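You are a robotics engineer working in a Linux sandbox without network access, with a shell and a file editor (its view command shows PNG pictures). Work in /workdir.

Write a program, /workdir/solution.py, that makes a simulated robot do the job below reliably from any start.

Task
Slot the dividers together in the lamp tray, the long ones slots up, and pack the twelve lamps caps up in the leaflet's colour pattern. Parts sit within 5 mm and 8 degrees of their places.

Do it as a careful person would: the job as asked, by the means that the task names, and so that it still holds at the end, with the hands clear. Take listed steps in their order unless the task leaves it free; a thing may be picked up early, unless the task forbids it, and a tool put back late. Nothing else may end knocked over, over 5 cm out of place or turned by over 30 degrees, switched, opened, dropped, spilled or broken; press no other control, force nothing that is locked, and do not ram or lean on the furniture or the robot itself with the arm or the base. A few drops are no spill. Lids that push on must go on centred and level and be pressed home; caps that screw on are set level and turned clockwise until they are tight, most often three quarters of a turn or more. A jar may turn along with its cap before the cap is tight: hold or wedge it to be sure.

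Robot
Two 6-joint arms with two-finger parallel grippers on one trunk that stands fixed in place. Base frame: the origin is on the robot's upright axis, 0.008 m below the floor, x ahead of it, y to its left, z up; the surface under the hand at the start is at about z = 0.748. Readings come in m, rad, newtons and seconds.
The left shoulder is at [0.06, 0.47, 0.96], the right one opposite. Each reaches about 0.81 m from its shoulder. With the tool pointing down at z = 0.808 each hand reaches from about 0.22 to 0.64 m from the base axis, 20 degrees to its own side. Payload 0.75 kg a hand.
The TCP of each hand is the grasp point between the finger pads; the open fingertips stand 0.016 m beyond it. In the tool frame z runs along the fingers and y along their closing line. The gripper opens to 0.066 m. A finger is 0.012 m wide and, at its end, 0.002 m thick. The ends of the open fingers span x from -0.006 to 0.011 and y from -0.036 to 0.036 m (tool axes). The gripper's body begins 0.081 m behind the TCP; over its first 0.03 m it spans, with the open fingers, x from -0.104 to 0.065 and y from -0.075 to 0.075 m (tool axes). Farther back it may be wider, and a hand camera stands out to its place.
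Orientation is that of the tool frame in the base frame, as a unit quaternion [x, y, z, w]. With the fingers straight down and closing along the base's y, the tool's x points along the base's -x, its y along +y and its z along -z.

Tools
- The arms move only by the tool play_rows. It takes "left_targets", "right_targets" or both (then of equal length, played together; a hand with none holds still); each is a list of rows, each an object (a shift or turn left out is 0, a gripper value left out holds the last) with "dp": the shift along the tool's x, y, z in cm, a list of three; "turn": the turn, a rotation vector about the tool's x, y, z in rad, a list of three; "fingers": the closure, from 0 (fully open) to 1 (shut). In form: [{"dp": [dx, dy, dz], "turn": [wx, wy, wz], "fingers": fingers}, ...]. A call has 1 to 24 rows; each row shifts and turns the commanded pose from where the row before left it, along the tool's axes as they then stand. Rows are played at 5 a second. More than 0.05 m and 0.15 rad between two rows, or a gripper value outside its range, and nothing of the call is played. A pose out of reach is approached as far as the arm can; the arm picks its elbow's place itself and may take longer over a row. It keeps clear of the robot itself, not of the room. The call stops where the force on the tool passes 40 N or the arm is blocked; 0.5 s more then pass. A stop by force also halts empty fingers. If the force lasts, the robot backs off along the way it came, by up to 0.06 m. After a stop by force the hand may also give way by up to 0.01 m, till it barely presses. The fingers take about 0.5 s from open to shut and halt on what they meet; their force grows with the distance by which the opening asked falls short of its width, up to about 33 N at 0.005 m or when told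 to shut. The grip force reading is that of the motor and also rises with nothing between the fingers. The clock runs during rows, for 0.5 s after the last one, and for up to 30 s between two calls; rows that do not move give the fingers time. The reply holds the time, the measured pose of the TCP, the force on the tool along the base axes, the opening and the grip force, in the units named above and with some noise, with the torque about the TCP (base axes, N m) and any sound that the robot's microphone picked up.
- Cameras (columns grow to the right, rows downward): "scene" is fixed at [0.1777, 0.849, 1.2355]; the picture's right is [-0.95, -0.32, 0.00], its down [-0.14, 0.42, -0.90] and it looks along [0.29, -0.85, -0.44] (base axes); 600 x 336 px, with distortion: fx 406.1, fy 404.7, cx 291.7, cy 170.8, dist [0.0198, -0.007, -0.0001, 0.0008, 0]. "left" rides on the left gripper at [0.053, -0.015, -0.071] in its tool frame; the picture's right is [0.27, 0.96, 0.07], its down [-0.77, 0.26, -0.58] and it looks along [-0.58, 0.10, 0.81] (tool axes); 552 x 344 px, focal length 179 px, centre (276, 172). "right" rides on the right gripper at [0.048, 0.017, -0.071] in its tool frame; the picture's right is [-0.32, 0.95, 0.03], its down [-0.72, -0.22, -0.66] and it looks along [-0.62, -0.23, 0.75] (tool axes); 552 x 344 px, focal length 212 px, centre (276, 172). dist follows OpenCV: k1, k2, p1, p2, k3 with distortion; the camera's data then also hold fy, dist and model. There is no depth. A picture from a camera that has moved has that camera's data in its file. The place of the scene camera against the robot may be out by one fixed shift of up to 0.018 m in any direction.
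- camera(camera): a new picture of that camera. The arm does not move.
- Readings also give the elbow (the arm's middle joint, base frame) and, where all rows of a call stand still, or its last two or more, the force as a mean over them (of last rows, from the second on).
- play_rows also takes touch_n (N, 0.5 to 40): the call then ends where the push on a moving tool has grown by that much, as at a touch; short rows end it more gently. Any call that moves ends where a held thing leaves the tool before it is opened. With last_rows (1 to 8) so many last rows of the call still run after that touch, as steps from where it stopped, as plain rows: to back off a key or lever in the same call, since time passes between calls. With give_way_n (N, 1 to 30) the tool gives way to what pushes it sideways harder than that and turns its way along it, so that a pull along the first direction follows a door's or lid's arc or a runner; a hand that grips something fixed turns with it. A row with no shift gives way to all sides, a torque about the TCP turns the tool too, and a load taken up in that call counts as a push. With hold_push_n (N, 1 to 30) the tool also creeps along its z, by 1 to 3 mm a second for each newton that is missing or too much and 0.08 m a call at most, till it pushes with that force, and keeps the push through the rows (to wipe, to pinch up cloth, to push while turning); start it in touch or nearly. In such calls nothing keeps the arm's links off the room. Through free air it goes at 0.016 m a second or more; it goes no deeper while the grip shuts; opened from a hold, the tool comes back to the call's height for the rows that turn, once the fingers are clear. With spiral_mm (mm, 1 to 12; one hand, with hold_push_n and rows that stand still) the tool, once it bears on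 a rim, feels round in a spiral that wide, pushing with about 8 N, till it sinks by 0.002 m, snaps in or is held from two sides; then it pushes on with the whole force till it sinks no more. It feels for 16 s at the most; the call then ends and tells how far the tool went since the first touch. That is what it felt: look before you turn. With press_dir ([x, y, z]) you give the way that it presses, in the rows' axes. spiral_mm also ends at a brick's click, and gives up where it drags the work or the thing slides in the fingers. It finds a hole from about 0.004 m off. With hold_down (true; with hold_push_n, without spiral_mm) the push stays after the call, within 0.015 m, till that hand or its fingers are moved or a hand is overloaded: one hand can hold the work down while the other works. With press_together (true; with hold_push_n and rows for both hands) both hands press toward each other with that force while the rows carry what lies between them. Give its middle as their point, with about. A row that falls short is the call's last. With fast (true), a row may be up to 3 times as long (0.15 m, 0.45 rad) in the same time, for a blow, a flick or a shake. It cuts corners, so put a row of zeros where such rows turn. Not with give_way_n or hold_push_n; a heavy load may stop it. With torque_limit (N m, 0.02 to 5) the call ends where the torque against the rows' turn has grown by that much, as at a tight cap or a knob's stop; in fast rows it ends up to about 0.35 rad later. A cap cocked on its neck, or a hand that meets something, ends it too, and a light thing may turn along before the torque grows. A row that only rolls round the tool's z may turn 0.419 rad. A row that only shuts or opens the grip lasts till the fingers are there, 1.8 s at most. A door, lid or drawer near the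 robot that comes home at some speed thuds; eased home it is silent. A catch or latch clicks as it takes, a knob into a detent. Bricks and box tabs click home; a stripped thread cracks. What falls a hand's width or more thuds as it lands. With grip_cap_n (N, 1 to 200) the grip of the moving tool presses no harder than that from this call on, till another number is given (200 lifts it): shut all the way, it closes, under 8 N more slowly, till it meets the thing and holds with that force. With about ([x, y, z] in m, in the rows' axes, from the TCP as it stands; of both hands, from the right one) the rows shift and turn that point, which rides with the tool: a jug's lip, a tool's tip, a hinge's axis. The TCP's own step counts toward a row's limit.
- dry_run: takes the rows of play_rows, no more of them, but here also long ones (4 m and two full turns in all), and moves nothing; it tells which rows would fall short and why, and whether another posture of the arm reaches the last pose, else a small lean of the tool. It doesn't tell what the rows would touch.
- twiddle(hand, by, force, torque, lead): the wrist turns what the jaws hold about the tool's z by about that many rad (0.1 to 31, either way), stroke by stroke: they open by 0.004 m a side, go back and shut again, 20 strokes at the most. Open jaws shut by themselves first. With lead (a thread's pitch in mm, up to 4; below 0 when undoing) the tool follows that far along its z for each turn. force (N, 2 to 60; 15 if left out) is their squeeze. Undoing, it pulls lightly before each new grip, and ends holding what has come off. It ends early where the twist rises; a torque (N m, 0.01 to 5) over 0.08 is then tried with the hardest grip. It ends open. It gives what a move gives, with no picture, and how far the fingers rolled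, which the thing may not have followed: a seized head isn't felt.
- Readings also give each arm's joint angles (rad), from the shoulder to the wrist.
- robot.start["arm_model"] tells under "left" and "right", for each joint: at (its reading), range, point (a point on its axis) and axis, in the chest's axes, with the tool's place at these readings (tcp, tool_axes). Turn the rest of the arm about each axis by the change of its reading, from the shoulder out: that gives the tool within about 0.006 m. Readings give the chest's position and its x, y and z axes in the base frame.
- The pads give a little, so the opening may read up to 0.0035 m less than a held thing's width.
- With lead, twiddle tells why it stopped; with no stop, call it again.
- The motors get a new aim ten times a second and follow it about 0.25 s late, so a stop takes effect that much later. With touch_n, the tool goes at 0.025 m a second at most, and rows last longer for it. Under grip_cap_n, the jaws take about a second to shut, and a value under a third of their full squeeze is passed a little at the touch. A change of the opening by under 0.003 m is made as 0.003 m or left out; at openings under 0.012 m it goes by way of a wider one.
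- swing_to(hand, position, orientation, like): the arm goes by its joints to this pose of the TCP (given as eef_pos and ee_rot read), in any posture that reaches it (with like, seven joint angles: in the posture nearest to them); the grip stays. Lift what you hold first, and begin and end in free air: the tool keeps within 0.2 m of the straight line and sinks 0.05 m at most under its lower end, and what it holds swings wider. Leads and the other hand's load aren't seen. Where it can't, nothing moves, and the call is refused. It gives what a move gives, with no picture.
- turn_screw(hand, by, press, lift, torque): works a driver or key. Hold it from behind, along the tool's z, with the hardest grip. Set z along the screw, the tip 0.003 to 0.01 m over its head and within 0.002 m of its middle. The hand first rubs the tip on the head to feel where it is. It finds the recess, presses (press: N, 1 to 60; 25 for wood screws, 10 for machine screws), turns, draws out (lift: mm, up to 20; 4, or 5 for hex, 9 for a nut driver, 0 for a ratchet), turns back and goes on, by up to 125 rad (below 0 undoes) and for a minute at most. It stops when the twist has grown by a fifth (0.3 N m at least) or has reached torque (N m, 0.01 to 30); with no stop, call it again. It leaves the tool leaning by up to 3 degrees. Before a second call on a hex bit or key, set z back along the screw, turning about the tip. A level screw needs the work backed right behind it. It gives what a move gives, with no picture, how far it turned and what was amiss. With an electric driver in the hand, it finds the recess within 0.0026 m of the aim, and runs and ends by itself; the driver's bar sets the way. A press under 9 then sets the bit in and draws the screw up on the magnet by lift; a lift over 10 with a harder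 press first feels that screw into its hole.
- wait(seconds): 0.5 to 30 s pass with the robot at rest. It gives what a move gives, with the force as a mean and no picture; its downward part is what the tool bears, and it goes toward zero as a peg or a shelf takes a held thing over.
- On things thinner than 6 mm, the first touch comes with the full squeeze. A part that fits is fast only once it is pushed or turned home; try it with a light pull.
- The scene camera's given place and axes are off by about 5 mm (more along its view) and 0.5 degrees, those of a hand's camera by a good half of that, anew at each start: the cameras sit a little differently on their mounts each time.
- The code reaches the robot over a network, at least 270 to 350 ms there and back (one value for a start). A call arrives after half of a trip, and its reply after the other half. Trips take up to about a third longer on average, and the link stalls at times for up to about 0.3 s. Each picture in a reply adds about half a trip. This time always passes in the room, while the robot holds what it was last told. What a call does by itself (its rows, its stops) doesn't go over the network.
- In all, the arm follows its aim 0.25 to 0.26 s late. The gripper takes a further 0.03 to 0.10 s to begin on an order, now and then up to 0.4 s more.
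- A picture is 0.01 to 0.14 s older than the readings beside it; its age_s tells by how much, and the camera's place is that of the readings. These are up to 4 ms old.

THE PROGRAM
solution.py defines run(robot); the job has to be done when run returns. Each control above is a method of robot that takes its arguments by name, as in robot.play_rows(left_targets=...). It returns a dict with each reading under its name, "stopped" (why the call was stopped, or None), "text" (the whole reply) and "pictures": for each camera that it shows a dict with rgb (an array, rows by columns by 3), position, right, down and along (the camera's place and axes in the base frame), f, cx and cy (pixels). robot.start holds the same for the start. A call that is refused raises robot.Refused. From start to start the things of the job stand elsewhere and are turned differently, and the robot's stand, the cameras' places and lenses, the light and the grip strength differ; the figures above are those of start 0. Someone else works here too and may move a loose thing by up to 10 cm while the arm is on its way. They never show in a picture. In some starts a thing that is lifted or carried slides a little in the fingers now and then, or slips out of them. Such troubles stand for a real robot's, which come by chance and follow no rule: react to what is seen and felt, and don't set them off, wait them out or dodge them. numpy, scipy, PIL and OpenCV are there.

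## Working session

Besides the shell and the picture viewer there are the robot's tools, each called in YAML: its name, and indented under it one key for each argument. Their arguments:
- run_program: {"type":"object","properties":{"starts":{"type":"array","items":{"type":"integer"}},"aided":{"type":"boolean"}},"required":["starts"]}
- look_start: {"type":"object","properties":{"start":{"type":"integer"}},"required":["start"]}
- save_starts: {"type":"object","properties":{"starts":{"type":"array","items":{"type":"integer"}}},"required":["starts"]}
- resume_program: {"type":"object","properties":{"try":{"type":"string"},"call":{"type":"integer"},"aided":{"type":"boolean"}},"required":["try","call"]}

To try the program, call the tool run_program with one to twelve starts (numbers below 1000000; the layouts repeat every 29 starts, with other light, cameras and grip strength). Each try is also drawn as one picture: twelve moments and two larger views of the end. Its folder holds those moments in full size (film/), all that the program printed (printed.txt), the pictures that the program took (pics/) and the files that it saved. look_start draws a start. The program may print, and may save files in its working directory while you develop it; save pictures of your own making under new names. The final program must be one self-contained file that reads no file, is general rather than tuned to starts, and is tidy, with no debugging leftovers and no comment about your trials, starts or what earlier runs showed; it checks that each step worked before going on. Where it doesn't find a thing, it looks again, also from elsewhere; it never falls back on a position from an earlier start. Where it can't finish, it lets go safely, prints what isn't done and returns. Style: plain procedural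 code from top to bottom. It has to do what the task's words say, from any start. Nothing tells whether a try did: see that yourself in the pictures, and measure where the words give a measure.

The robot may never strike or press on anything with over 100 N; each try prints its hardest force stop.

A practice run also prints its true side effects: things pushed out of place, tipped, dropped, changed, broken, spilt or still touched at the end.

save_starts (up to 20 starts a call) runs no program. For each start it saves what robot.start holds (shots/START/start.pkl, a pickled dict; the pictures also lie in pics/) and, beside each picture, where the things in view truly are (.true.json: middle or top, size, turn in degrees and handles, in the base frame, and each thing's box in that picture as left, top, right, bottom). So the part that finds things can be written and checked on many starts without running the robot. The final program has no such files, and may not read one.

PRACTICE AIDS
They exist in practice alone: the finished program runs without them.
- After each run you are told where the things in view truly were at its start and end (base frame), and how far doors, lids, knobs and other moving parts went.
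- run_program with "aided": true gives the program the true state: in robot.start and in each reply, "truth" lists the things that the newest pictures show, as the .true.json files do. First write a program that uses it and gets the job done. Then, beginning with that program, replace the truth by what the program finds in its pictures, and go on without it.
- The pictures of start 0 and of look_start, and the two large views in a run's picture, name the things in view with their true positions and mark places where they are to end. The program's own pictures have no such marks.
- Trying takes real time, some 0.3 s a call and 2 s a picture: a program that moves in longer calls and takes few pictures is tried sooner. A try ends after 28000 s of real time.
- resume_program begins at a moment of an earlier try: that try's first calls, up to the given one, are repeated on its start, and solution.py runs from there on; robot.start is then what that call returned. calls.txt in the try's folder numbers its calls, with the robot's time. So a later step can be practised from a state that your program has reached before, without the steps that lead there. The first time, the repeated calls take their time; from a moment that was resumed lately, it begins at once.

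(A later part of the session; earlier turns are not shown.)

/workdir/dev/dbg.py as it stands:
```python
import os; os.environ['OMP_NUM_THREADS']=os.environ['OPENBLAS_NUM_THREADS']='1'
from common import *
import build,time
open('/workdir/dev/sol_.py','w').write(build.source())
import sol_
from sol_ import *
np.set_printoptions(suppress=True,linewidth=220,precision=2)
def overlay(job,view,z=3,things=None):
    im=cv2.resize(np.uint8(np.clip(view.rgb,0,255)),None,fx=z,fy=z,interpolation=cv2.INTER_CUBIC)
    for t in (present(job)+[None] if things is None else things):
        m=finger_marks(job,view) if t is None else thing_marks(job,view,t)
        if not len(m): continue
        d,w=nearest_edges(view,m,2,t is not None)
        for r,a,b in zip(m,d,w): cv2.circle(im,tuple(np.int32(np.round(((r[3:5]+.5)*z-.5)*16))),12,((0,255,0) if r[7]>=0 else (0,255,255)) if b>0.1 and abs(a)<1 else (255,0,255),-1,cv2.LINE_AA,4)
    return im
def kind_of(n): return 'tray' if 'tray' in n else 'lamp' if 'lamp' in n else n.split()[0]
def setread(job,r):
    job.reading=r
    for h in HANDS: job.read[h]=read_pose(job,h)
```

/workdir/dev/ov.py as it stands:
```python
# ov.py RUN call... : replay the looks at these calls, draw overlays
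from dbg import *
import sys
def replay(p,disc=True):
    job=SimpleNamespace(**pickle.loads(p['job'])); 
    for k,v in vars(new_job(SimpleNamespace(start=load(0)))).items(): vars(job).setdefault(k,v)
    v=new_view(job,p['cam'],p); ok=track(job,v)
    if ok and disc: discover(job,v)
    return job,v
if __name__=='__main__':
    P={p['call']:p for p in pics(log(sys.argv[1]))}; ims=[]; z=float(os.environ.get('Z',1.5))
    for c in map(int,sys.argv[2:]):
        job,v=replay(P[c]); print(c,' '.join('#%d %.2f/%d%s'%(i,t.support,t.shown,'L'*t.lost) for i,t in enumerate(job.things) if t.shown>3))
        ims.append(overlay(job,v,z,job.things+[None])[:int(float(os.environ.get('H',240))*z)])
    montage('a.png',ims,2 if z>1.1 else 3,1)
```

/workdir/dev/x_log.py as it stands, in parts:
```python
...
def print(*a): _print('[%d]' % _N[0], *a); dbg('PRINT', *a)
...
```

run_program:
  starts: [88,89,90,91,92,93,94,95,96,97,98,99]

```text
start 88: the program ran to its end; ended at 929 s after 524 calls; force stops 0; side effects: none; picture: runs/021_start88/film.png
truly, at the start (base frame, m): lamp tray middle [0.505, 0.016, 0.762], turned -58.0 degrees; long divider middle [0.311, 0.344, 0.771], turned -76.0 degrees; long divider middle [0.354, 0.355, 0.771], turned -76.0 degrees; short divider middle [0.323, -0.304, 0.771], turned 97.0 degrees; short divider middle [0.368, -0.299, 0.771], turned 97.0 degrees; short divider middle [0.413, -0.294, 0.771], turned 97.0 degrees; red lamp middle [0.493, -0.243, 0.792], turned -64.0 degrees; yellow lamp middle [0.694, 0.268, 0.792], turned -176.0 degrees; blue lamp middle [0.317, -0.058, 0.792], turned 68.0 degrees; red lamp middle [0.748, 0.369, 0.792], turned -160.0 degrees; yellow lamp middle [0.576, 0.227, 0.792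], turned 69.0 degrees; blue lamp middle [0.542, -0.322, 0.792], turned 165.0 degrees; red lamp middle [0.562, 0.52, 0.792], turned 149.0 degrees; yellow lamp middle [0.506, -0.177, 0.792], turned -86.0 degrees; blue lamp middle [0.444, 0.385, 0.792], turned 12.0 degrees; red lamp middle [0.315, 0.141, 0.792], turned 111.0 degrees
truly, at the end (base frame, m): lamp tray middle [0.503, 0.016, 0.762], turned -58.0 degrees; long divider middle [0.527, 0.031, 0.77], turned 122.0 degrees; long divider middle [0.48, 0.001, 0.77], turned -58.0 degrees; short divider middle [0.533, -0.031, 0.77], turned -148.0 degrees; short divider middle [0.503, 0.016, 0.77], turned -148.0 degrees; short divider middle [0.474, 0.063, 0.77], turned -148.0 degrees; red lamp middle [0.5, -0.083, 0.796], turned -61.0 degrees; yellow lamp middle [0.566, 0.021, 0.796], turned 157.0 degrees; blue lamp middle [0.489, 0.04, 0.796], turned 85.0 degrees; red lamp middle [0.52, -0.007, 0.796], turned 174.0 degrees; yellow lamp middle [0.441, 0.008, 0.796], turned 42.0 degrees; blue lamp middle [0.593, -0.025, 0.796], turned 93.0 degrees; red lamp middle [0.536, 0.068, 0.796], turned 92.0 degrees; yellow lamp middle [0.459, 0.088, 0.796], turned -6.0 degrees; blue lamp middle [0.505, 0.117, 0.796], turned 151.0 degrees; red lamp middle [0.41, 0.057, 0.796], turned 115.0 degrees
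[524] Done: the dividers are slotted together and the lamps stand in the leaflet's pattern.

start 89: the program ran to its end; ended at 996 s after 540 calls; force stops 0; side effects: none; picture: runs/021_start89/film.png
truly, at the start (base frame, m): lamp tray middle [0.462, 0.041, 0.764], turned 169.0 degrees; long divider middle [0.311, 0.307, 0.772], turned -106.0 degrees; long divider middle [0.35, 0.296, 0.772], turned -106.0 degrees; short divider middle [0.285, -0.243, 0.772], turned 134.0 degrees; short divider middle [0.314, -0.215, 0.772], turned 134.0 degrees; short divider middle [0.343, -0.187, 0.772], turned 134.0 degrees; red lamp middle [0.256, -0.387, 0.79], turned -177.0 degrees; blue lamp middle [0.41, 0.459, 0.79], turned 98.0 degrees; yellow lamp middle [0.499, 0.242, 0.79], turned 25.0 degrees; red lamp middle [0.58, 0.233, 0.79], turned 77.0 degrees; blue lamp middle [0.387, -0.065, 0.79], turned 162.0 degrees; yellow lamp middle [0.56, 0.326, 0.79], turned 20.0 degrees; red lamp middle [0.294, -0.079, 0.79], turned -153.0 degrees; blue lamp middle [0.312, 0.143, 0.79], turned 141.0 degrees; yellow lamp middle [0.462, -0.476, 0.79], turned -66.0 degrees; red lamp middle [0.599, -0.357, 0.79], turned 159.0 degrees
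truly, at the end (base frame, m): lamp tray middle [0.467, 0.042, 0.764], turned 168.0 degrees; long divider middle [0.462, 0.018, 0.771], turned -12.0 degrees; long divider middle [0.472, 0.066, 0.771], turned -12.0 degrees; short divider middle [0.516, 0.032, 0.771], turned 78.0 degrees; short divider middle [0.467, 0.042, 0.771], turned -101.0 degrees; short divider middle [0.419, 0.052, 0.771], turned 78.0 degrees; red lamp middle [0.452, 0.096, 0.794], turned 97.0 degrees; blue lamp middle [0.395, 0.056, 0.794], turned 131.0 degrees; yellow lamp middle [0.443, 0.047, 0.794], turned 6.0 degrees; red lamp middle [0.529, -0.023, 0.794], turned 155.0 degrees; blue lamp middle [0.54, 0.028, 0.794], turned -166.0 degrees; yellow lamp middle [0.551, 0.076, 0.794], turned -6.0 degrees; red lamp middle [0.385, 0.011, 0.794], turned -176.0 degrees; blue lamp middle [0.501, 0.087, 0.794], turned 144.0 degrees; yellow lamp middle [0.405, 0.107, 0.794], turned -137.0 degrees; red lamp middle [0.492, 0.038, 0.794], turned -122.0 degrees
[540] Done: the dividers are slotted together and the lamps stand in the leaflet's pattern.

start 90: the program ran to its end; ended at 1103 s after 587 calls; force stops 0; side effects: none; picture: runs/021_start90/film.png
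truly, at the start (base frame, m): lamp tray middle [0.509, -0.053, 0.763], turned 176.0 degrees; long divider middle [0.294, 0.311, 0.771], turned -66.0 degrees; long divider middle [0.333, 0.328, 0.771], turned -66.0 degrees; short divider middle [0.363, -0.315, 0.771], turned 93.0 degrees; short divider middle [0.406, -0.313, 0.771], turned 93.0 degrees; short divider middle [0.448, -0.311, 0.771], turned 93.0 degrees; yellow lamp middle [0.43, 0.174, 0.79], turned -39.0 degrees; blue lamp middle [0.536, -0.185, 0.79], turned 105.0 degrees; red lamp middle [0.598, 0.137, 0.79], turned -111.0 degrees; yellow lamp middle [0.502, -0.476, 0.79], turned -73.0 degrees; blue lamp middle [0.507, -0.34, 0.79], turned 98.0 degrees; red lamp middle [0.502, 0.517, 0.79], turned 167.0 degrees; yellow lamp middle [0.43, 0.411, 0.79], turned -142.0 degrees; blue lamp middle [0.468, 0.226, 0.79], turned 178.0 degrees; red lamp middle [0.567, 0.226, 0.79], turned -59.0 degrees; yellow lamp middle [0.329, -0.08, 0.79], turned -120.0 degrees
truly, at the end (base frame, m): lamp tray middle [0.511, -0.052, 0.762], turned 177.0 degrees; long divider middle [0.512, -0.026, 0.77], turned 176.0 degrees; long divider middle [0.509, -0.078, 0.77], turned 177.0 degrees; short divider middle [0.563, -0.055, 0.77], turned -94.0 degrees; short divider middle [0.511, -0.052, 0.77], turned -94.0 degrees; short divider middle [0.459, -0.048, 0.77], turned -93.0 degrees; yellow lamp middle [0.489, 0.003, 0.794], turned -42.0 degrees; blue lamp middle [0.54, -0.001, 0.794], turned 87.0 degrees; red lamp middle [0.594, -0.002, 0.794], turned -159.0 degrees; yellow lamp middle [0.537, -0.052, 0.794], turned -61.0 degrees; blue lamp middle [0.482, -0.103, 0.794], turned 127.0 degrees; red lamp middle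 [0.533, -0.105, 0.794], turned 75.0 degrees; yellow lamp middle [0.429, -0.1, 0.794], turned -70.0 degrees; blue lamp middle [0.435, -0.046, 0.794], turned 145.0 degrees; red lamp middle [0.485, -0.051, 0.794], turned -77.0 degrees; yellow lamp middle [0.587, -0.11, 0.794], turned -107.0 degrees
[78] Setback: the long divider isn't where it was
[86] Setback: the long divider isn't where it was
[129] Setback: the long divider didn't go into its place
[587] Done: the dividers are slotted together and the lamps stand in the leaflet's pattern.

start 91: the program ran to its end; ended at 1015 s after 567 calls; force stops 0; side effects: none; picture: runs/021_start91/film.png
truly, at the start (base frame, m): lamp tray middle [0.476, -0.023, 0.755], turned -85.0 degrees; long divider middle [0.33, 0.275, 0.762], turned -109.0 degrees; long divider middle [0.368, 0.262, 0.762], turned -109.0 degrees; short divider middle [0.36, -0.392, 0.762], turned 136.0 degrees; short divider middle [0.388, -0.363, 0.762], turned 136.0 degrees; short divider middle [0.415, -0.335, 0.762], turned 136.0 degrees; red lamp middle [0.29, -0.171, 0.781], turned 98.0 degrees; yellow lamp middle [0.454, 0.405, 0.781], turned -83.0 degrees; blue lamp middle [0.331, -0.485, 0.781], turned 58.0 degrees; red lamp middle [0.576, -0.352, 0.781], turned 100.0 degrees; yellow lamp middle [0.613, -0.013, 0.781], turned 136.0 degrees; blue lamp middle [0.357, 0.052, 0.781], turned -135.0 degrees; red lamp middle [0.429, -0.205, 0.781], turned -35.0 degrees; yellow lamp middle [0.578, -0.184, 0.781], turned -21.0 degrees; blue lamp middle [0.704, 0.125, 0.781], turned 144.0 degrees; red lamp middle [0.662, 0.365, 0.781], turned 109.0 degrees
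truly, at the end (base frame, m): lamp tray middle [0.473, -0.026, 0.755], turned -85.0 degrees; long divider middle [0.498, -0.024, 0.761], turned -85.0 degrees; long divider middle [0.449, -0.028, 0.761], turned 95.0 degrees; short divider middle [0.469, 0.023, 0.761], turned 5.0 degrees; short divider middle [0.473, -0.026, 0.761], turned -175.0 degrees; short divider middle [0.477, -0.075, 0.761], turned 5.0 degrees; red lamp middle [0.431, -0.104, 0.784], turned 103.0 degrees; yellow lamp middle [0.48, -0.099, 0.784], turned -151.0 degrees; blue lamp middle [0.427, -0.056, 0.784], turned 109.0 degrees; red lamp middle [0.476, -0.05, 0.784], turned 136.0 degrees; yellow lamp middle [0.526, -0.046, 0.784], turned 157.0 degrees; blue lamp middle [0.53, -0.095, 0.784], turned -99.0 degrees; red lamp middle [0.42, 0.045, 0.784], turned -13.0 degrees; yellow lamp middle [0.468, 0.05, 0.784], turned 30.0 degrees; blue lamp middle [0.471, 0.0, 0.784], turned -180.0 degrees; red lamp middle [0.522, 0.002, 0.784], turned 84.0 degrees
[239] Setback: the yellow lamp isn't where it was
[245] Setback: the yellow lamp isn't where it was
[567] Done: the dividers are slotted together and the lamps stand in the leaflet's pattern.

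start 92: the program ran to its end; ended at 1186 s after 649 calls; force stops 0; side effects: none; picture: runs/021_start92/film.png
truly, at the start (base frame, m): lamp tray middle [0.522, 0.062, 0.761], turned -83.0 degrees; long divider middle [0.321, 0.409, 0.768], turned -84.0 degrees; long divider middle [0.36, 0.413, 0.768], turned -84.0 degrees; short divider middle [0.338, -0.114, 0.768], turned 66.0 degrees; short divider middle [0.374, -0.13, 0.768], turned 66.0 degrees; short divider middle [0.41, -0.147, 0.768], turned 66.0 degrees; blue lamp middle [0.602, 0.506, 0.787], turned 16.0 degrees; yellow lamp middle [0.675, 0.079, 0.787], turned 138.0 degrees; red lamp middle [0.59, 0.316, 0.787], turned -3.0 degrees; blue lamp middle [0.547, -0.107, 0.787], turned -7.0 degrees; yellow lamp middle [0.427, 0.401, 0.787], turned 56.0 degrees; red lamp middle [0.517, -0.194, 0.787], turned -87.0 degrees; blue lamp middle [0.326, -0.348, 0.787], turned -93.0 degrees; yellow lamp middle [0.511, -0.309, 0.787], turned 140.0 degrees; red lamp middle [0.575, -0.294, 0.787], turned -45.0 degrees; blue lamp middle [0.407, 0.287, 0.787], turned -122.0 degrees
truly, at the end (base frame, m): lamp tray middle [0.521, 0.063, 0.761], turned -84.0 degrees; long divider middle [0.546, 0.066, 0.767], turned 96.0 degrees; long divider middle [0.496, 0.06, 0.767], turned 96.0 degrees; short divider middle [0.526, 0.014, 0.767], turned -174.0 degrees; short divider middle [0.521, 0.063, 0.767], turned -173.0 degrees; short divider middle [0.516, 0.112, 0.767], turned -174.0 degrees; blue lamp middle [0.568, 0.092, 0.791], turned -22.0 degrees; yellow lamp middle [0.573, 0.043, 0.791], turned 101.0 degrees; red lamp middle [0.579, -0.005, 0.791], turned 45.0 degrees; blue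 lamp middle [0.526, 0.039, 0.791], turned 20.0 degrees; yellow lamp middle [0.514, 0.136, 0.791], turned 126.0 degrees; red lamp middle [0.517, 0.088, 0.791], turned 177.0 degrees; blue lamp middle [0.464, 0.131, 0.791], turned 50.0 degrees; yellow lamp middle [0.47, 0.083, 0.791], turned -138.0 degrees; red lamp middle [0.476, 0.034, 0.791], turned 8.0 degrees; blue lamp middle [0.481, -0.016, 0.791], turned 85.0 degrees
[72] Setback: the long divider didn't go into its place
[387] Setback: the left arm stopped: stopped in row 6 (left hand): the held thing left the tool; the commanded pose is now the measured one
[649] Done: the dividers are slotted together and the lamps stand in the leaflet's pattern.

start 93: the program ran to its end; ended at 1009 s after 590 calls; force stops 0; side effects: none; picture: runs/021_start93/film.png
truly, at the start (base frame, m): lamp tray middle [0.455, 0.106, 0.761], turned 95.0 degrees; long divider middle [0.292, 0.383, 0.77], turned -77.0 degrees; long divider middle [0.336, 0.392, 0.77], turned -77.0 degrees; short divider middle [0.34, -0.22, 0.77], turned 99.0 degrees; short divider middle [0.384, -0.213, 0.77], turned 99.0 degrees; short divider middle [0.428, -0.206, 0.77], turned 99.0 degrees; red lamp middle [0.479, -0.408, 0.791], turned 109.0 degrees; blue lamp middle [0.657, 0.059, 0.791], turned -119.0 degrees; yellow lamp middle [0.44, 0.265, 0.791], turned -82.0 degrees; red lamp middle [0.674, 0.443, 0.791], turned 126.0 degrees; blue lamp middle [0.414, -0.41, 0.791], turned 120.0 degrees; yellow lamp middle [0.644, -0.049, 0.791], turned 121.0 degrees; red lamp middle [0.314, 0.044, 0.791], turned -94.0 degrees; blue lamp middle [0.636, -0.231, 0.791], turned 37.0 degrees; yellow lamp middle [0.463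, 0.354, 0.791], turned 39.0 degrees; red lamp middle [0.656, -0.334, 0.791], turned -100.0 degrees
truly, at the end (base frame, m): lamp tray middle [0.451, 0.106, 0.761], turned 95.0 degrees; long divider middle [0.478, 0.108, 0.769], turned -85.0 degrees; long divider middle [0.423, 0.103, 0.769], turned -85.0 degrees; short divider middle [0.456, 0.05, 0.769], turned -175.0 degrees; short divider middle [0.45, 0.106, 0.769], turned -175.0 degrees; short divider middle [0.446, 0.161, 0.769], turned -175.0 degrees; red lamp middle [0.389, 0.184, 0.795], turned -179.0 degrees; blue lamp middle [0.458, 0.021, 0.795], turned -82.0 degrees; yellow lamp middle [0.499, 0.195, 0.795], turned -90.0 degrees; red lamp middle [0.454, 0.076, 0.795], turned 87.0 degrees; blue lamp middle [0.443, 0.189, 0.795], turned -173.0 degrees; yellow lamp middle [0.514, 0.028, 0.795], turned 113.0 degrees; red lamp middle [0.504, 0.138, 0.795], turned -72.0 degrees; blue lamp middle [0.508, 0.085, 0.795], turned 103.0 degrees; yellow lamp middle [0.449, 0.134, 0.795], turned 17.0 degrees; red lamp middle [0.402, 0.017, 0.795], turned -61.0 degrees
[590] Done: the dividers are slotted together and the lamps stand in the leaflet's pattern.

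start 94: the program ran to its end; ended at 890 s after 498 calls; force stops 0; side effects: none; picture: runs/021_start94/film.png
truly, at the start (base frame, m): lamp tray middle [0.439, -0.031, 0.77], turned -97.0 degrees; long divider middle [0.339, 0.233, 0.778], turned -98.0 degrees; long divider middle [0.379, 0.228, 0.778], turned -98.0 degrees; short divider middle [0.394, -0.367, 0.778], turned 108.0 degrees; short divider middle [0.432, -0.355, 0.778], turned 108.0 degrees; short divider middle [0.47, -0.343, 0.778], turned 108.0 degrees; red lamp middle [0.547, 0.146, 0.797], turned -101.0 degrees; blue lamp middle [0.557, -0.523, 0.797], turned 88.0 degrees; yellow lamp middle [0.329, 0.063, 0.797], turned 117.0 degrees; red lamp middle [0.692, 0.212, 0.797], turned -25.0 degrees; blue lamp middle [0.436, -0.213, 0.797], turned 170.0 degrees; yellow lamp middle [0.561, -0.173, 0.797], turned -145.0 degrees; red lamp middle [0.547, -0.069, 0.797], turned -4.0 degrees; blue lamp middle [0.633, 0.169, 0.797], turned 20.0 degrees; yellow lamp middle [0.294, -0.411, 0.797], turned 120.0 degrees; red lamp middle [0.544, -0.363, 0.797], turned -39.0 degrees
truly, at the end (base frame, m): lamp tray middle [0.439, -0.03, 0.77], turned -98.0 degrees; long divider middle [0.463, -0.033, 0.777], turned -98.0 degrees; long divider middle [0.414, -0.026, 0.777], turned 82.0 degrees; short divider middle [0.445, 0.019, 0.777], turned -8.0 degrees; short divider middle [0.439, -0.029, 0.777], turned 172.0 degrees; short divider middle [0.432, -0.079, 0.777], turned 172.0 degrees; red lamp middle [0.401, 0.051, 0.8], turned -122.0 degrees; blue lamp middle [0.45, 0.046, 0.8], turned 156.0 degrees; yellow lamp middle [0.442, -0.006, 0.8], turned 125.0 degrees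; red lamp middle [0.491, -0.013, 0.8], turned -47.0 degrees; blue lamp middle [0.393, 0.002, 0.8], turned 179.0 degrees; yellow lamp middle [0.499, 0.039, 0.8], turned -92.0 degrees; red lamp middle [0.434, -0.054, 0.8], turned -10.0 degrees; blue lamp middle [0.485, -0.061, 0.8], turned -17.0 degrees; yellow lamp middle [0.479, -0.108, 0.8], turned 159.0 degrees; red lamp middle [0.38, -0.096, 0.8], turned -16.0 degrees
[498] Done: the dividers are slotted together and the lamps stand in the leaflet's pattern.

start 95: the program ran to its end; ended at 1037 s after 553 calls; force stops 0; side effects: none; picture: runs/021_start95/film.png
truly, at the start (base frame, m): lamp tray middle [0.414, 0.033, 0.765], turned -93.0 degrees; long divider middle [0.29, 0.318, 0.773], turned -77.0 degrees; long divider middle [0.328, 0.327, 0.773], turned -77.0 degrees; short divider middle [0.29, -0.288, 0.773], turned 111.0 degrees; short divider middle [0.327, -0.274, 0.773], turned 111.0 degrees; short divider middle [0.364, -0.26, 0.773], turned 111.0 degrees; red lamp middle [0.391, -0.415, 0.791], turned 86.0 degrees; blue lamp middle [0.744, -0.228, 0.791], turned -180.0 degrees; yellow lamp middle [0.602, -0.079, 0.791], turned 177.0 degrees; red lamp middle [0.445, -0.379, 0.791], turned -167.0 degrees; blue lamp middle [0.291, -0.126, 0.791], turned -14.0 degrees; yellow lamp middle [0.411, 0.323, 0.791], turned 91.0 degrees; red lamp middle [0.522, 0.392, 0.791], turned -13.0 degrees; blue lamp middle [0.596, 0.051, 0.791], turned 175.0 degrees; yellow lamp middle [0.281, 0.071, 0.791], turned -142.0 degrees; red lamp middle [0.58, -0.17, 0.791], turned -32.0 degrees
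truly, at the end (base frame, m): lamp tray middle [0.412, 0.032, 0.765], turned -93.0 degrees; long divider middle [0.437, 0.031, 0.772], turned -93.0 degrees; long divider middle [0.388, 0.033, 0.772], turned -93.0 degrees; short divider middle [0.41, -0.016, 0.772], turned 177.0 degrees; short divider middle [0.412, 0.032, 0.772], turned 178.0 degrees; short divider middle [0.415, 0.081, 0.772], turned -3.0 degrees; red lamp middle [0.366, 0.108, 0.795], turned 20.0 degrees; blue lamp middle [0.46, 0.007, 0.795], turned 178.0 degrees; yellow lamp middle [0.458, -0.042, 0.795], turned -171.0 degrees; red lamp middle [0.361, -0.038, 0.795], turned -49.0 degrees; blue lamp middle [0.417, 0.104, 0.795], turned -19.0 degrees; yellow lamp middle [0.414, 0.057, 0.795], turned 149.0 degrees; red lamp middle [0.463, 0.054, 0.795], turned -60.0 degrees; blue lamp middle [0.408, -0.042, 0.795], turned -112.0 degrees; yellow lamp middle [0.465, 0.102, 0.795], turned -129.0 degrees; red lamp middle [0.411, 0.009, 0.795], turned -18.0 degrees
[459] Setback: the left arm stopped: stopped in row 7 (left hand): the held thing left the tool; the commanded pose is now the measured one
[553] Done: the dividers are slotted together and the lamps stand in the leaflet's pattern.

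start 96: the program ran to its end; ended at 880 s after 515 calls; force stops 0; side effects: none; picture: runs/021_start96/film.png
truly, at the start (base frame, m): lamp tray middle [0.419, -0.127, 0.773], turned -103.0 degrees; long divider middle [0.394, 0.133, 0.781], turned -102.0 degrees; long divider middle [0.432, 0.124, 0.781], turned -102.0 degrees; short divider middle [0.285, -0.336, 0.781], turned 116.0 degrees; short divider middle [0.32, -0.318, 0.781], turned 116.0 degrees; short divider middle [0.355, -0.3, 0.781], turned 116.0 degrees; red lamp middle [0.44, -0.492, 0.799], turned 53.0 degrees; blue lamp middle [0.628, -0.064, 0.799], turned -87.0 degrees; yellow lamp middle [0.455, -0.321, 0.799], turned -173.0 degrees; red lamp middle [0.269, -0.131, 0.799], turned 73.0 degrees; blue lamp middle [0.399, -0.4, 0.799], turned -30.0 degrees; yellow lamp middle [0.67, 0.207, 0.799], turned 128.0 degrees; red lamp middle [0.316, 0.001, 0.799], turned -92.0 degrees; blue lamp middle [0.462, -0.55, 0.799], turned -122.0 degrees; yellow lamp middle [0.568, -0.423, 0.799], turned 157.0 degrees; red lamp middle [0.557, 0.107, 0.799], turned -79.0 degrees
truly, at the end (base frame, m): lamp tray middle [0.419, -0.125, 0.773], turned -102.0 degrees; long divider middle [0.443, -0.131, 0.78], turned -102.0 degrees; long divider middle [0.395, -0.121, 0.78], turned -102.0 degrees; short divider middle [0.43, -0.078, 0.78], turned -12.0 degrees; short divider middle [0.419, -0.125, 0.78], turned -12.0 degrees; short divider middle [0.409, -0.174, 0.78], turned 168.0 degrees; red lamp middle [0.355, -0.187, 0.803], turned -2.0 degrees; blue lamp middle [0.437, -0.052, 0.803], turned -128.0 degrees; yellow lamp middle [0.365, -0.14, 0.803], turned 117.0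 degrees; red lamp middle [0.414, -0.15, 0.803], turned -44.0 degrees; blue lamp middle [0.403, -0.198, 0.803], turned -11.0 degrees; yellow lamp middle [0.425, -0.103, 0.803], turned 78.0 degrees; red lamp middle [0.389, -0.042, 0.803], turned -118.0 degrees; blue lamp middle [0.463, -0.159, 0.803], turned -73.0 degrees; yellow lamp middle [0.452, -0.207, 0.803], turned -169.0 degrees; red lamp middle [0.473, -0.11, 0.803], turned -31.0 degrees
[515] Done: the dividers are slotted together and the lamps stand in the leaflet's pattern.

start 97: the program ran to its end; ended at 1031 s after 564 calls; force stops 0; side effects: none; picture: runs/021_start97/film.png
truly, at the start (base frame, m): lamp tray middle [0.401, 0.064, 0.757], turned -106.0 degrees; long divider middle [0.37, 0.437, 0.765], turned -98.0 degrees; long divider middle [0.412, 0.431, 0.765], turned -98.0 degrees; short divider middle [0.268, -0.214, 0.765], turned 49.0 degrees; short divider middle [0.301, -0.242, 0.765], turned 49.0 degrees; short divider middle [0.333, -0.27, 0.765], turned 49.0 degrees; red lamp middle [0.611, 0.301, 0.785], turned -72.0 degrees; yellow lamp middle [0.721, 0.545, 0.785], turned -135.0 degrees; blue lamp middle [0.559, -0.239, 0.785], turned 114.0 degrees; red lamp middle [0.628, 0.196, 0.785], turned -118.0 degrees; yellow lamp middle [0.523, -0.068, 0.785], turned 118.0 degrees; blue lamp middle [0.491, -0.385, 0.785], turned 4.0 degrees; red lamp middle [0.435, 0.236, 0.785], turned 12.0 degrees; yellow lamp middle [0.385, -0.092, 0.785], turned -95.0 degrees; blue lamp middle [0.581, 0.412, 0.785], turned 95.0 degrees; red lamp middle [0.515, 0.435, 0.785], turned 26.0 degrees
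truly, at the end (base frame, m): lamp tray middle [0.399, 0.071, 0.757], turned -107.0 degrees; long divider middle [0.425, 0.063, 0.764], turned 74.0 degrees; long divider middle [0.374, 0.079, 0.764], turned 74.0 degrees; short divider middle [0.385, 0.02, 0.764], turned -17.0 degrees; short divider middle [0.4, 0.071, 0.764], turned -16.0 degrees; short divider middle [0.415, 0.121, 0.764], turned -17.0 degrees; red lamp middle [0.393, 0.046, 0.789], turned 106.0 degrees; yellow lamp middle [0.443, 0.029, 0.789], turned 164.0 degrees; blue lamp middle [0.429, -0.019, 0.789], turned 128.0 degrees; red lamp middle [0.458, 0.08, 0.789], turned -134.0 degrees; yellow lamp middle [0.379, -0.004, 0.789], turned 117.0 degrees; blue lamp middle [0.342, 0.062, 0.789], turned 62.0 degrees; red lamp middle [0.37, 0.163, 0.789], turned -18.0 degrees; yellow lamp middle [0.421, 0.146, 0.789], turned -95.0 degrees; blue lamp middle [0.472, 0.131, 0.789], turned 79.0 degrees; red lamp middle [0.324, 0.014, 0.789], turned -34.0 degrees
[564] Done: the dividers are slotted together and the lamps stand in the leaflet's pattern.

start 98: the program ran to its end; ended at 911 s after 507 calls; force stops 0; side effects: none; picture: runs/021_start98/film.png
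truly, at the start (base frame, m): lamp tray middle [0.428, 0.06, 0.755], turned -84.0 degrees; long divider middle [0.327, 0.398, 0.762], turned -83.0 degrees; long divider middle [0.367, 0.403, 0.762], turned -83.0 degrees; short divider middle [0.36, -0.236, 0.762], turned 102.0 degrees; short divider middle [0.399, -0.228, 0.762], turned -79.0 degrees; short divider middle [0.438, -0.22, 0.762], turned 102.0 degrees; red lamp middle [0.376, -0.402, 0.781], turned 79.0 degrees; blue lamp middle [0.345, -0.117, 0.781], turned 133.0 degrees; yellow lamp middle [0.576, 0.218, 0.781], turned -87.0 degrees; red lamp middle [0.507, 0.54, 0.781], turned 23.0 degrees; blue lamp middle [0.277, 0.169, 0.781], turned 98.0 degrees; yellow lamp middle [0.487, 0.276, 0.781], turned 16.0 degrees; red lamp middle [0.577, 0.05, 0.781], turned -33.0 degrees; blue lamp middle [0.603, 0.132, 0.781], turned -100.0 degrees; yellow lamp middle [0.282, 0.037, 0.781], turned 157.0 degrees; red lamp middle [0.614, -0.351, 0.781], turned 175.0 degrees
truly, at the end (base frame, m): lamp tray middle [0.426, 0.06, 0.755], turned -85.0 degrees; long divider middle [0.45, 0.063, 0.761], turned -85.0 degrees; long divider middle [0.401, 0.057, 0.761], turned -85.0 degrees; short divider middle [0.431, 0.011, 0.761], turned 5.0 degrees; short divider middle [0.426, 0.06, 0.761], turned -175.0 degrees; short divider middle [0.421, 0.109, 0.761], turned 7.0 degrees; red lamp middle [0.372, 0.129, 0.785], turned 25.0 degrees; blue lamp middle [0.375, 0.079, 0.785], turned 139.0 degrees; yellow lamp middle [0.481, -0.009, 0.785], turned -111.0 degrees; red lamp middle [0.384, -0.02, 0.785], turned -16.0 degrees; blue lamp middle [0.42, 0.134, 0.785], turned -150.0 degrees; yellow lamp middle [0.424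, 0.086, 0.785], turned 98.0 degrees; red lamp middle [0.43, 0.034, 0.785], turned -11.0 degrees; blue lamp middle [0.433, -0.014, 0.785], turned -125.0 degrees; yellow lamp middle [0.38, 0.031, 0.785], turned 177.0 degrees; red lamp middle [0.471, 0.091, 0.785], turned 121.0 degrees
[507] Done: the dividers are slotted together and the lamps stand in the leaflet's pattern.

start 99: the program ran to its end; ended at 1061 s after 570 calls; force stops 6, the hardest at 40 N; side effects: none; picture: runs/021_start99/film.png
truly, at the start (base frame, m): lamp tray middle [0.509, -0.029, 0.755], turned -68.0 degrees; long divider middle [0.29, 0.253, 0.762], turned -74.0 degrees; long divider middle [0.327, 0.264, 0.762], turned -74.0 degrees; short divider middle [0.297, -0.361, 0.762], turned 97.0 degrees; short divider middle [0.335, -0.356, 0.762], turned 97.0 degrees; short divider middle [0.374, -0.351, 0.762], turned 97.0 degrees; red lamp middle [0.53, -0.262, 0.78], turned -49.0 degrees; blue lamp middle [0.382, 0.326, 0.78], turned 166.0 degrees; yellow lamp middle [0.583, 0.151, 0.78], turned -77.0 degrees; red lamp middle [0.44, 0.189, 0.78], turned 112.0 degrees; blue lamp middle [0.651, 0.309, 0.78], turned 14.0 degrees; yellow lamp middle [0.345, -0.107, 0.78], turned 84.0 degrees; red lamp middle [0.448, -0.414, 0.78], turned 166.0 degrees; blue lamp middle [0.59, 0.246, 0.78], turned -161.0 degrees; yellow lamp middle [0.51, -0.189, 0.78], turned -179.0 degrees; red lamp middle [0.507, -0.354, 0.78], turned 63.0 degrees
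truly, at the end (base frame, m): lamp tray middle [0.504, -0.027, 0.755], turned -68.0 degrees; long divider middle [0.526, -0.019, 0.761], turned -68.0 degrees; long divider middle [0.481, -0.036, 0.761], turned -68.0 degrees; short divider middle [0.504, -0.027, 0.761], turned -158.0 degrees; short divider middle [0.486, 0.017, 0.761], turned -160.0 degrees; short divider middle [0.522, -0.072, 0.761], turned -159.0 degrees; red lamp middle [0.539, 0.013, 0.784], turned -41.0 degrees; blue lamp middle [0.451, -0.025, 0.784], turned 24.0 degrees; yellow lamp middle [0.495, -0.006, 0.784], turned -81.0 degrees; red lamp middle [0.512, -0.049, 0.784], turned -30.0 degrees; blue lamp middle [0.559, -0.032, 0.784], turned -39.0 degrees; yellow lamp middle [0.467, -0.067, 0.784], turned 108.0 degrees; red lamp middle [0.485, -0.112, 0.784], turned 145.0 degrees; blue lamp middle [0.475, 0.04, 0.784], turned 163.0 degrees; yellow lamp middle [0.576, -0.076, 0.784], turned 174.0 degrees; red lamp middle [0.433, 0.023, 0.784], turned -109.0 degrees
[274] Setback: the right arm stopped: stopped in row 4 (right hand): the force on the tool passed its limit at 40 N (the readings are from after the stop); the commanded pose is now the measured one
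[277] Setback: the right arm stopped: stopped in row 3 (right hand): the force on the tool passed its limit at 40 N (the readings are from after the stop); the commanded pose is now the measured one
[399] Setback: the right arm stopped: stopped in row 4 (right hand): the force on the tool passed its limit at 40 N (the readings are from after the stop); the commanded pose is now the measured one
[401] Setback: the right arm stopped: stopped in row 4 (right hand): the force on the tool passed its limit at 40 N (the readings are from after the stop); the commanded pose is now the measured one
[444] Setback: the left hand doesn't get to its place
[504] Setback: the right arm stopped: stopped in row 3 (right hand): the force on the tool passed its limit at 40 N (the readings are from after the stop); the commanded pose is now the measured one
[507] Setback: the right arm stopped: stopped in row 3 (right hand): the force on the tool passed its limit at 40 N (the readings are from after the stop); the commanded pose is now the measured one
[570] Done: the dividers are slotted together and the lamps stand in the leaflet's pattern.
```

```bash
cd /workdir/dev; ls ../runs/021_start99; cat calls.py; python3 - <<'E'
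from ov import *
np.set_printoptions(precision=3,suppress=True,linewidth=200)
L=log('021_start99')
for i,(n,k,r) in enumerate(L):
    if any(abs(i-c)<=1 for c in (274,277,399,401,504,507)) and 'right_eef_pos' in r:
        print(i,n,list(k)[:1],len(list(k.values())[0]),np.array(r['right_eef_pos']),np.array(r['right_contact_force']),np.array(r['right_ft_torque']),np.array(r['right_joint angles']),np.array(r['right_elbow']),(r['stopped'] or '')[:18])
E
awk -F'[][ ]' '($2>=268 && $2<=280)||($2>=394 && $2<=404)||($2>=430 && $2<=450)||($2>=498 && $2<=510)' ../runs/021_start99/out.txt | grep -v '!!' | cut -c1-150
```

```text
calls.txt
film
film.png
log.pkl
out.txt
pics
printed.txt
solution.py
from dbg import *
import sys
L=log(sys.argv[1])
for i in range(int(sys.argv[2]),int(sys.argv[3])):
    n,k,r=L[i]
    if n!='play_rows': print(i,n); continue
    h='left' if 'left_targets' in k else 'right'; rows=k[h+'_targets']
    print(i,h[0],len(rows),np.sum([x.get('dp',[0,0,0]) for x in rows],0)*10,'pos',np.array(r[h+'_eef_pos'])*1e3,'F',np.array(r[h+'_contact_force']),'q',np.delete(r[h+'_joint angles'],2).round(3), 'STOP' if r['stopped'] else '')
274 play_rows ['right_targets'] 6 [ 0.576 -0.083  0.921] [-19.1 -13.3  -6.2] [ 0.24 -0.25 -0.02] [ 0.595  0.899  0.     0.658  0.168  1.211 -0.374] [ 0.285 -0.317  1.1  ] stopped in row 4 (
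275 play_rows ['right_targets'] 3 [ 0.578 -0.083  0.957] [ 1.4  0.9 -1.8] [-0.18  0.07 -0.02] [ 0.595  0.904  0.     0.532  0.155  1.311 -0.349] [ 0.286 -0.317  1.099] 
277 play_rows ['right_targets'] 7 [ 0.578 -0.083  0.959] [-2.1 -2.7 -1.3] [ 0.11 -0.05  0.  ] [ 0.593  0.855  0.     0.627  0.162  1.236 -0.367] [ 0.28  -0.321  1.112] stopped in row 3 (
278 swing_to ['hand'] 5 [ 0.577 -0.085  0.948] [-29.6 -20.5  -6.3] [ 0.23 -0.25 -0.01] [ 0.593  0.864  0.     0.641  0.159  1.237 -0.365] [ 0.281 -0.321  1.11 ] 
399 play_rows ['right_targets'] 10 [0.384 0.058 0.954] [-18.5 -26.4  -8.6] [ 0.28 -0.2   0.01] [ 1.011  0.885  0.     0.543  0.031  1.449 -0.084] [ 0.203 -0.241  1.104] stopped in row 4 (
400 swing_to ['hand'] 5 [0.382 0.057 0.946] [-12.9 -21.1  -4.4] [ 0.24 -0.07 -0.04] [ 1.012  0.897  0.     0.546  0.031  1.454 -0.082] [ 0.204 -0.24   1.101] 
401 play_rows ['right_targets'] 9 [0.413 0.03  0.952] [-20.7 -27.8  -7.5] [ 0.28 -0.21  0.06] [ 0.942  0.857  0.     0.6    0.044  1.44  -0.127] [ 0.216 -0.255  1.112] stopped in row 4 (
402 swing_to ['hand'] 5 [0.411 0.03  0.945] [-15.2 -20.   -5.3] [ 0.29 -0.2  -0.03] [ 0.944  0.867  0.     0.602  0.044  1.443 -0.126] [ 0.217 -0.253  1.109] 
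504 play_rows ['right_targets'] 6 [0.433 0.015 0.931] [-21.  -23.7  -6.6] [ 0.3  -0.18 -0.05] [0.862 0.874 0.    0.639 0.166 1.41  2.534] [ 0.235 -0.266  1.107] stopped in row 3 (
505 play_rows ['right_targets'] 2 [0.433 0.016 0.953] [-21.8 -26.1  -8.1] [ 0.32 -0.19 -0.01] [0.862 0.878 0.    0.56  0.166 1.471 2.546] [ 0.235 -0.266  1.106] 
507 play_rows ['right_targets'] 7 [0.434 0.015 0.954] [-22.6 -25.9  -7.9] [ 0.3  -0.15  0.  ] [0.862 0.845 0.    0.627 0.162 1.417 2.538] [ 0.232 -0.27   1.115] stopped in row 3 (
508 swing_to ['hand'] 5 [0.434 0.015 0.948] [-11.5 -14.3  -2. ] [ 0.3  -0.22 -0.05] [0.862 0.85  0.    0.635 0.162 1.414 2.538] [ 0.232 -0.269  1.113] 
[269 531]   look r pick_up 0.5s o23.4 tray 1.00/149 it 0.97/123 tilt 1.0 pad [-0.6 -0.4 80.4] ang -24.7
[271 535]   look r pick_up 0.6s o23.4 tray 0.95/153 it 0.97/123 tilt 1.2 pad [-0.7 -0.4 80.4] ang -24.7
[273 538]   look r watch 0.5s o23.4 tray 1.00/106 it 0.89/123 tilt 0.3 pad [-0.7 -0.5 80.5] ang -24.7
[274 541] PRINT Setback: the right arm stopped: stopped in row 4 (right hand): the force on the tool passed its limit at 40 N (the readings are from a
[275 542] MOVE yellow lamp #14 right  margin 9.0 tilt 25 held [579.7 -79.6 827.3]
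[276 542]   look r watch 0.5s o23.4 tray 1.00/100 it 0.91/123 tilt 0.1 pad [-0.8 -0.5 80.5] ang -24.8
[277 545] PRINT Setback: the right arm stopped: stopped in row 3 (right hand): the force on the tool passed its limit at 40 N (the readings are from a
[277 545] MOVE yellow lamp #14 right  margin 5.8 tilt 25 held [579.2 -79.1 827.4]
[280 549]   look r watch 0.3s o23.4 tray 1.00/60 it 0.91/121 tilt 0.4 pad [-0.8 -0.5 80.6] ang -24.7
[394 745]    settle 4 [-0.   0.3  2.6] -> [ 0.4  0.5 -1.3]
[396 746]   look r pick_up 0.6s o22.3 tray 1.00/131 it 0.98/109 tilt 0.8 pad [-0.5 -0.7 83.6] ang -16.8
[398 750]   look r pick_up 0.7s o22.3 tray 1.00/196 it 0.95/110 tilt 0.8 pad [-0.7 -0.9 84.1] ang -16.8
[399 753] PRINT Setback: the right arm stopped: stopped in row 4 (right hand): the force on the tool passed its limit at 40 N (the readings are from a
[399 753] MOVE blue lamp #12 right  margin 9.0 tilt 17 held [535.4 -96.3 830.9]
[401 755] PRINT Setback: the right arm stopped: stopped in row 4 (right hand): the force on the tool passed its limit at 40 N (the readings are from a
[401 755] MOVE blue lamp #12 right  margin 9.0 tilt 17 held [535.4 -96.3 830.9]
[404 759]   look r watch 0.6s o22.3 tray 1.00/136 it 0.86/110 tilt 0.6 pad [-0.7 -0.9 84.1] ang -16.8
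[430 803]   look l pick_up 0.5s o22.3 tray 1.00/17 it 1.00/84 tilt 0.7 pad [-0.4  0.  85.6] ang 7.2
[432 806]   look l pick_up 0.7s o22.3 tray 1.00/104 it 1.00/85 tilt 0.8 pad [-0.4  0.1 85.8] ang 7.1
[434 810]   look l watch 0.6s o22.3 tray 1.00/265 it 0.91/84 tilt 0.4 pad [-0.2  0.1 85.7] ang 6.9
[436 814]   look l watch 0.6s o22.3 tray 0.99/295 it 0.73/84 tilt 0.8 pad [-0.3  0.  85.8] ang 7.2
[444 825] PRINT Setback: the left hand doesn't get to its place
[445 827] MOVE blue lamp #8 left  margin 6.6 tilt -7 held [476.4  38.8 831.6]
[447 829]   look l watch 0.7s o22.3 tray 0.99/258 it 0.91/84 tilt 1.1 pad [-0.3  0.1 85.8] ang 7.1
[449 833]   look l watch 0.7s o22.3 tray 1.00/300 it 0.77/84 tilt 0.5 pad [-0.2  0.1 85.9] ang 6.9
[499 923]   look r pick_up 0.2s o23.8 tray 0.00/0 it 0.95/59 tilt 0.2 pad [-0.9 -0.2 78.8] ang 15.9
[501 926]   look r pick_up 0.4s o23.8 tray 1.00/102 it 0.99/58 tilt 0.3 pad [-1.1 -0.3 79.2] ang 15.8
[503 932]   look r watch 0.7s o23.8 tray 1.00/124 it 0.94/59 tilt 0.3 pad [-1.1 -0.3 79. ] ang 15.8
[504 934] PRINT Setback: the right arm stopped: stopped in row 3 (right hand): the force on the tool passed its limit at 40 N (the readings are from a
[505 936] MOVE red lamp #17 right  margin 7.3 tilt -16 held [434.2  16.2 824.1]
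[506 936]   look r watch 0.6s o23.8 tray 1.00/124 it 0.93/59 tilt 0.7 pad [-1.  -0.3 78.9] ang 15.8
[507 938] PRINT Setback: the right arm stopped: stopped in row 3 (right hand): the force on the tool passed its limit at 40 N (the readings are from a
[507 938] MOVE red lamp #17 right  margin 6.2 tilt -16 held [431.   18.6 824.1]
```

```bash
cd /workdir/dev; awk -F'[][ ]' '($2>=72 && $2<=150)' ../runs/021_start90/out.txt | cut -c1-150; grep -h "divider isn't where" ../runs/0{13,14,15,16,17,18,19,21}*/printed.txt | wc -l; grep -l "divider isn't where" ../runs/0*/printed.txt
```

```text
[73 164]   look l look_at 0.5s o65.9 tray 0.00/0 it 0.94/100 tilt 0.2 pad [ 35.8   3.  242.7] ang 0.0
[76 173]   look l close_in 0.4s o27.9 tray 0.00/0 it 0.95/106 tilt 0.1 pad [-21.3  -0.7  77.3] ang -49.6
[78 176]   look l close_in 0.4s o27.9 tray 0.00/0 it 0.25/24 tilt 0.1 pad [-20.5  -0.6  42.1] ang -49.7 low#1 0.25/24
[78 176] PRINT Setback: the long divider isn't where it was
[79 179] MOVE long divider #1 left swap margin 9.0 tilt -10 [341.9 302.9 793.9] [467.9 -79.6 792.6]
[81 186]   look l look_at 0.6s o65.9 tray 0.00/0 it 0.95/99 tilt 0.1 pad [ 35.2   3.8 242. ] ang -0.0
[84 195]   look l close_in 0.3s o27.9 tray 0.00/0 it 0.95/100 tilt 0.1 pad [-19.4   1.3  78.6] ang -49.8
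[86 198]   look l close_in 0.5s o27.9 tray 0.00/0 it 0.25/22 tilt 0.1 pad [-18.9   0.4  41.3] ang -49.7 low#1 0.25/22
[86 198] PRINT Setback: the long divider isn't where it was
[87 201] MOVE long divider #1 left swap margin 9.0 tilt 30 [321.2 350.4 790.6] [482.8 -80.7 793.6]
[89 207]   look l pick_up 0.3s o27.9 tray 0.00/0 it 1.00/76 tilt 0.1 pad [ 20.2  -1.2 141.1] ang 40.0
[91 210]   look l close_in 0.3s o27.9 tray 0.00/0 it 0.97/109 tilt 0.0 pad [19.9 -0.8 79.8] ang 40.1
[93 213]   look l close_in 0.3s o27.9 tray 0.00/0 it 0.92/132 tilt 0.0 pad [20.  -2.5 42.4] ang 39.8
[95 216]    settle 2 [-2.3 -0.9 -0.2] -> [-0.2  0.4  0.4]
[97 218]   look l pick_up 0.2s o3.2 tray 0.00/0 it 0.87/75 tilt 0.3 pad [19.4  0.2 41.8] ang 40.1
[99 221]   look l pick_up 0.2s o3.2 tray 0.00/0 it 0.90/74 tilt 0.3 pad [19.3  0.2 41.7] ang 40.1
[102 229]   look l hand_over 0.5s o3.2 tray 0.96/369 it 0.89/75 tilt 1.0 pad [19.6  0.1 41.8] ang 40.3
[103 229]   look r hand_over 0.4s o27.9 tray 0.96/333 it 0.96/101 tilt 0.9 pad [19.5  0.1 41.8] ang 40.2
[105 233]   look r close_in 0.4s o27.9 tray 0.96/368 it 0.90/115 tilt 1.0 pad [19.5  0.1 41.9] ang 40.1
[107 235]   look r close_in 0.4s o27.9 tray 0.93/357 it 0.59/84 tilt 1.0 pad [19.6  0.2 41.9] ang 40.1 low#1 0.59/84
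[112 245]   look r hand_over 0.6s o3.2 tray 0.93/343 it 0.40/40 tilt 0.4 pad [-20.7  -0.6  43.8] ang -30.7 low#1 0.40/40
[114 250]   look r watch 0.4s o3.2 tray 0.99/160 it 0.42/40 tilt 0.7 pad [-21.2  -0.7  43.5] ang -31.1 low#1 0.42/40
[116 254]   look l look_at 0.5s o65.9 tray 0.99/240 it 0.87/46 tilt 0.2 pad [-20.4  -0.6  43.6] ang -30.3
[118 257]   look r watch 0.4s o3.2 tray 1.00/315 it 0.88/25 tilt 3.5 pad [-21.3  -0.9  40. ] ang -33.6
[119 257]   look l look_at 0.5s o65.9 tray 0.97/168 it 0.73/35 tilt 2.6 pad [-21.   -0.9  40.2] ang -32.7
[121 262]    settle 2 [ 2.  -0.5 -6.5] -> [ 0.9 -0.   2.4]
[122 263]    down [0.2 0.2 0.9] F [0.3 1.  5.3]
[123 265]    down [1.1 0.  1.1] F [1.3 2.9 5.9]
[124 266]    down [1.7 0.6 1.3] F [0.5 2.8 5. ]
[125 268]    down [ 1.6 -0.2  1.3] F [1.2 2.6 5.3]
[126 269]    down [2.8 1.7 5.9] F [0.3 2.3 8.4]
[127 271]    down [ 4.9  3.5 16.4] F [-6.3 -7.2 17.1]
[128 271]   look r watch 0.5s o3.2 tray 0.91/241 it 0.90/23 tilt 0.9 pad [-21.7  -0.7  39.8] ang -33.2
[129 271]   look l look_at 0.6s o65.9 tray 0.96/108 it 0.68/26 tilt 0.9 pad [-21.6  -0.6  40.4] ang -33.3
[129 271] PRINT Setback: the long divider didn't go into its place
[130 276] MOVE long divider #1 right  margin 9.0 tilt 33 held [485.  -78.4 791.3]
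[132 279]   look r watch 0.4s o3.2 tray 1.00/156 it 0.61/26 tilt 0.7 pad [-21.6  -0.8  40.3] ang -33.3
[134 284]   look l look_at 0.6s o65.9 tray 0.97/243 it 0.88/42 tilt 1.6 pad [-20.8  -0.7  45.3] ang -35.3
[136 287]   look r watch 0.4s o3.2 tray 0.96/185 it 0.68/29 tilt 0.3 pad [-21.3  -0.6  45.6] ang -35.2
[137 287]   look l look_at 0.5s o65.9 tray 0.99/169 it 0.79/40 tilt 0.1 pad [-21.2  -0.6  45.4] ang -35.4
[138 290]    settle 1 [ 0.2 -2.1 -6.6] -> [ 0.3 -0.7 -1.5]
[139 291]    down [0.6 1.3 1.2] F [1.7 2.3 5.5]
[140 293]    down [-0.1  1.2  0.8] F [1.6 3.4 5.6]
[141 294]    down [-0.1  0.4  1.1] F [0.5 3.1 5. ]
[142 296]    down [0.2 0.8 1.7] F [0.6 3.3 5.4]
[143 297]    down [0.6 0.5 0.8] F [0.9 2.3 5.7]
[144 299]    down [-0.1  0.6  2.1] F [-3.7 -6.   8.1]
[145 299]   look r watch 0.5s o3.2 tray 0.89/284 it 0.47/29 tilt 0.1 pad [-21.6  -0.7  45.4] ang -35.5 low#1 0.47/29
[146 299]   look l look_at 0.5s o65.9 tray 1.00/110 it 0.73/23 tilt 0.1 pad [-21.7  -0.7  45.5] ang -35.6
[149 305]   look r confirm 0.3s o14.1 tray 1.00/354 it 0.99/95 tilt 0.0 pad [-22.   -0.2 140.8] ang -35.4
[149 305] END [ 0.6 -0.   0. ] tray [509.  -52.8] empty 16
[149 305] MOVE short divider #5 right  margin 9.0 tilt -20 [ 358.  -267.4  792. ] [ 558.1 -107.8  791.3]
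5
../runs/016_start61/printed.txt
../runs/019_start78/printed.txt
../runs/021_start90/printed.txt
```

```bash
cd /workdir/dev; Z=1.2 H=300 python3 ov.py 021_start90 78 116 118 119 129 134 | cut -c1-200
```

```text
78 #1 0.25/24 #9 0.93/109 #12 0.86/35
116 #0 0.99/240 #1 0.87/46 #2 0.67/82 #3 0.86/32 #4 0.92/31 #5 0.97/34 #6 0.97/60 #7 0.89/26 #14 1.00/9 #15 0.47/6 #16 0.88/8
118 #0 1.00/315 #1 0.88/25 #2 0.92/116 #3 0.88/10 #6 0.94/86 #14 0.86/69 #15 0.85/88 #17 0.84/36
119 #0 0.97/168 #1 0.73/35 #2 0.63/81 #4 0.92/27 #5 0.95/34 #6 0.96/60 #7 0.88/26 #16 1.00/4
129 #0 0.96/108 #1 0.68/26 #2 0.88/82 #5 0.89/5 #6 0.95/60 #7 0.95/25
134 #0 0.97/243 #1 0.88/42 #2 0.60/81 #3 0.92/32 #4 0.95/31 #5 0.96/34 #6 0.96/59 #7 0.94/27 #14 0.75/8 #15 0.88/8 #16 0.86/7
```

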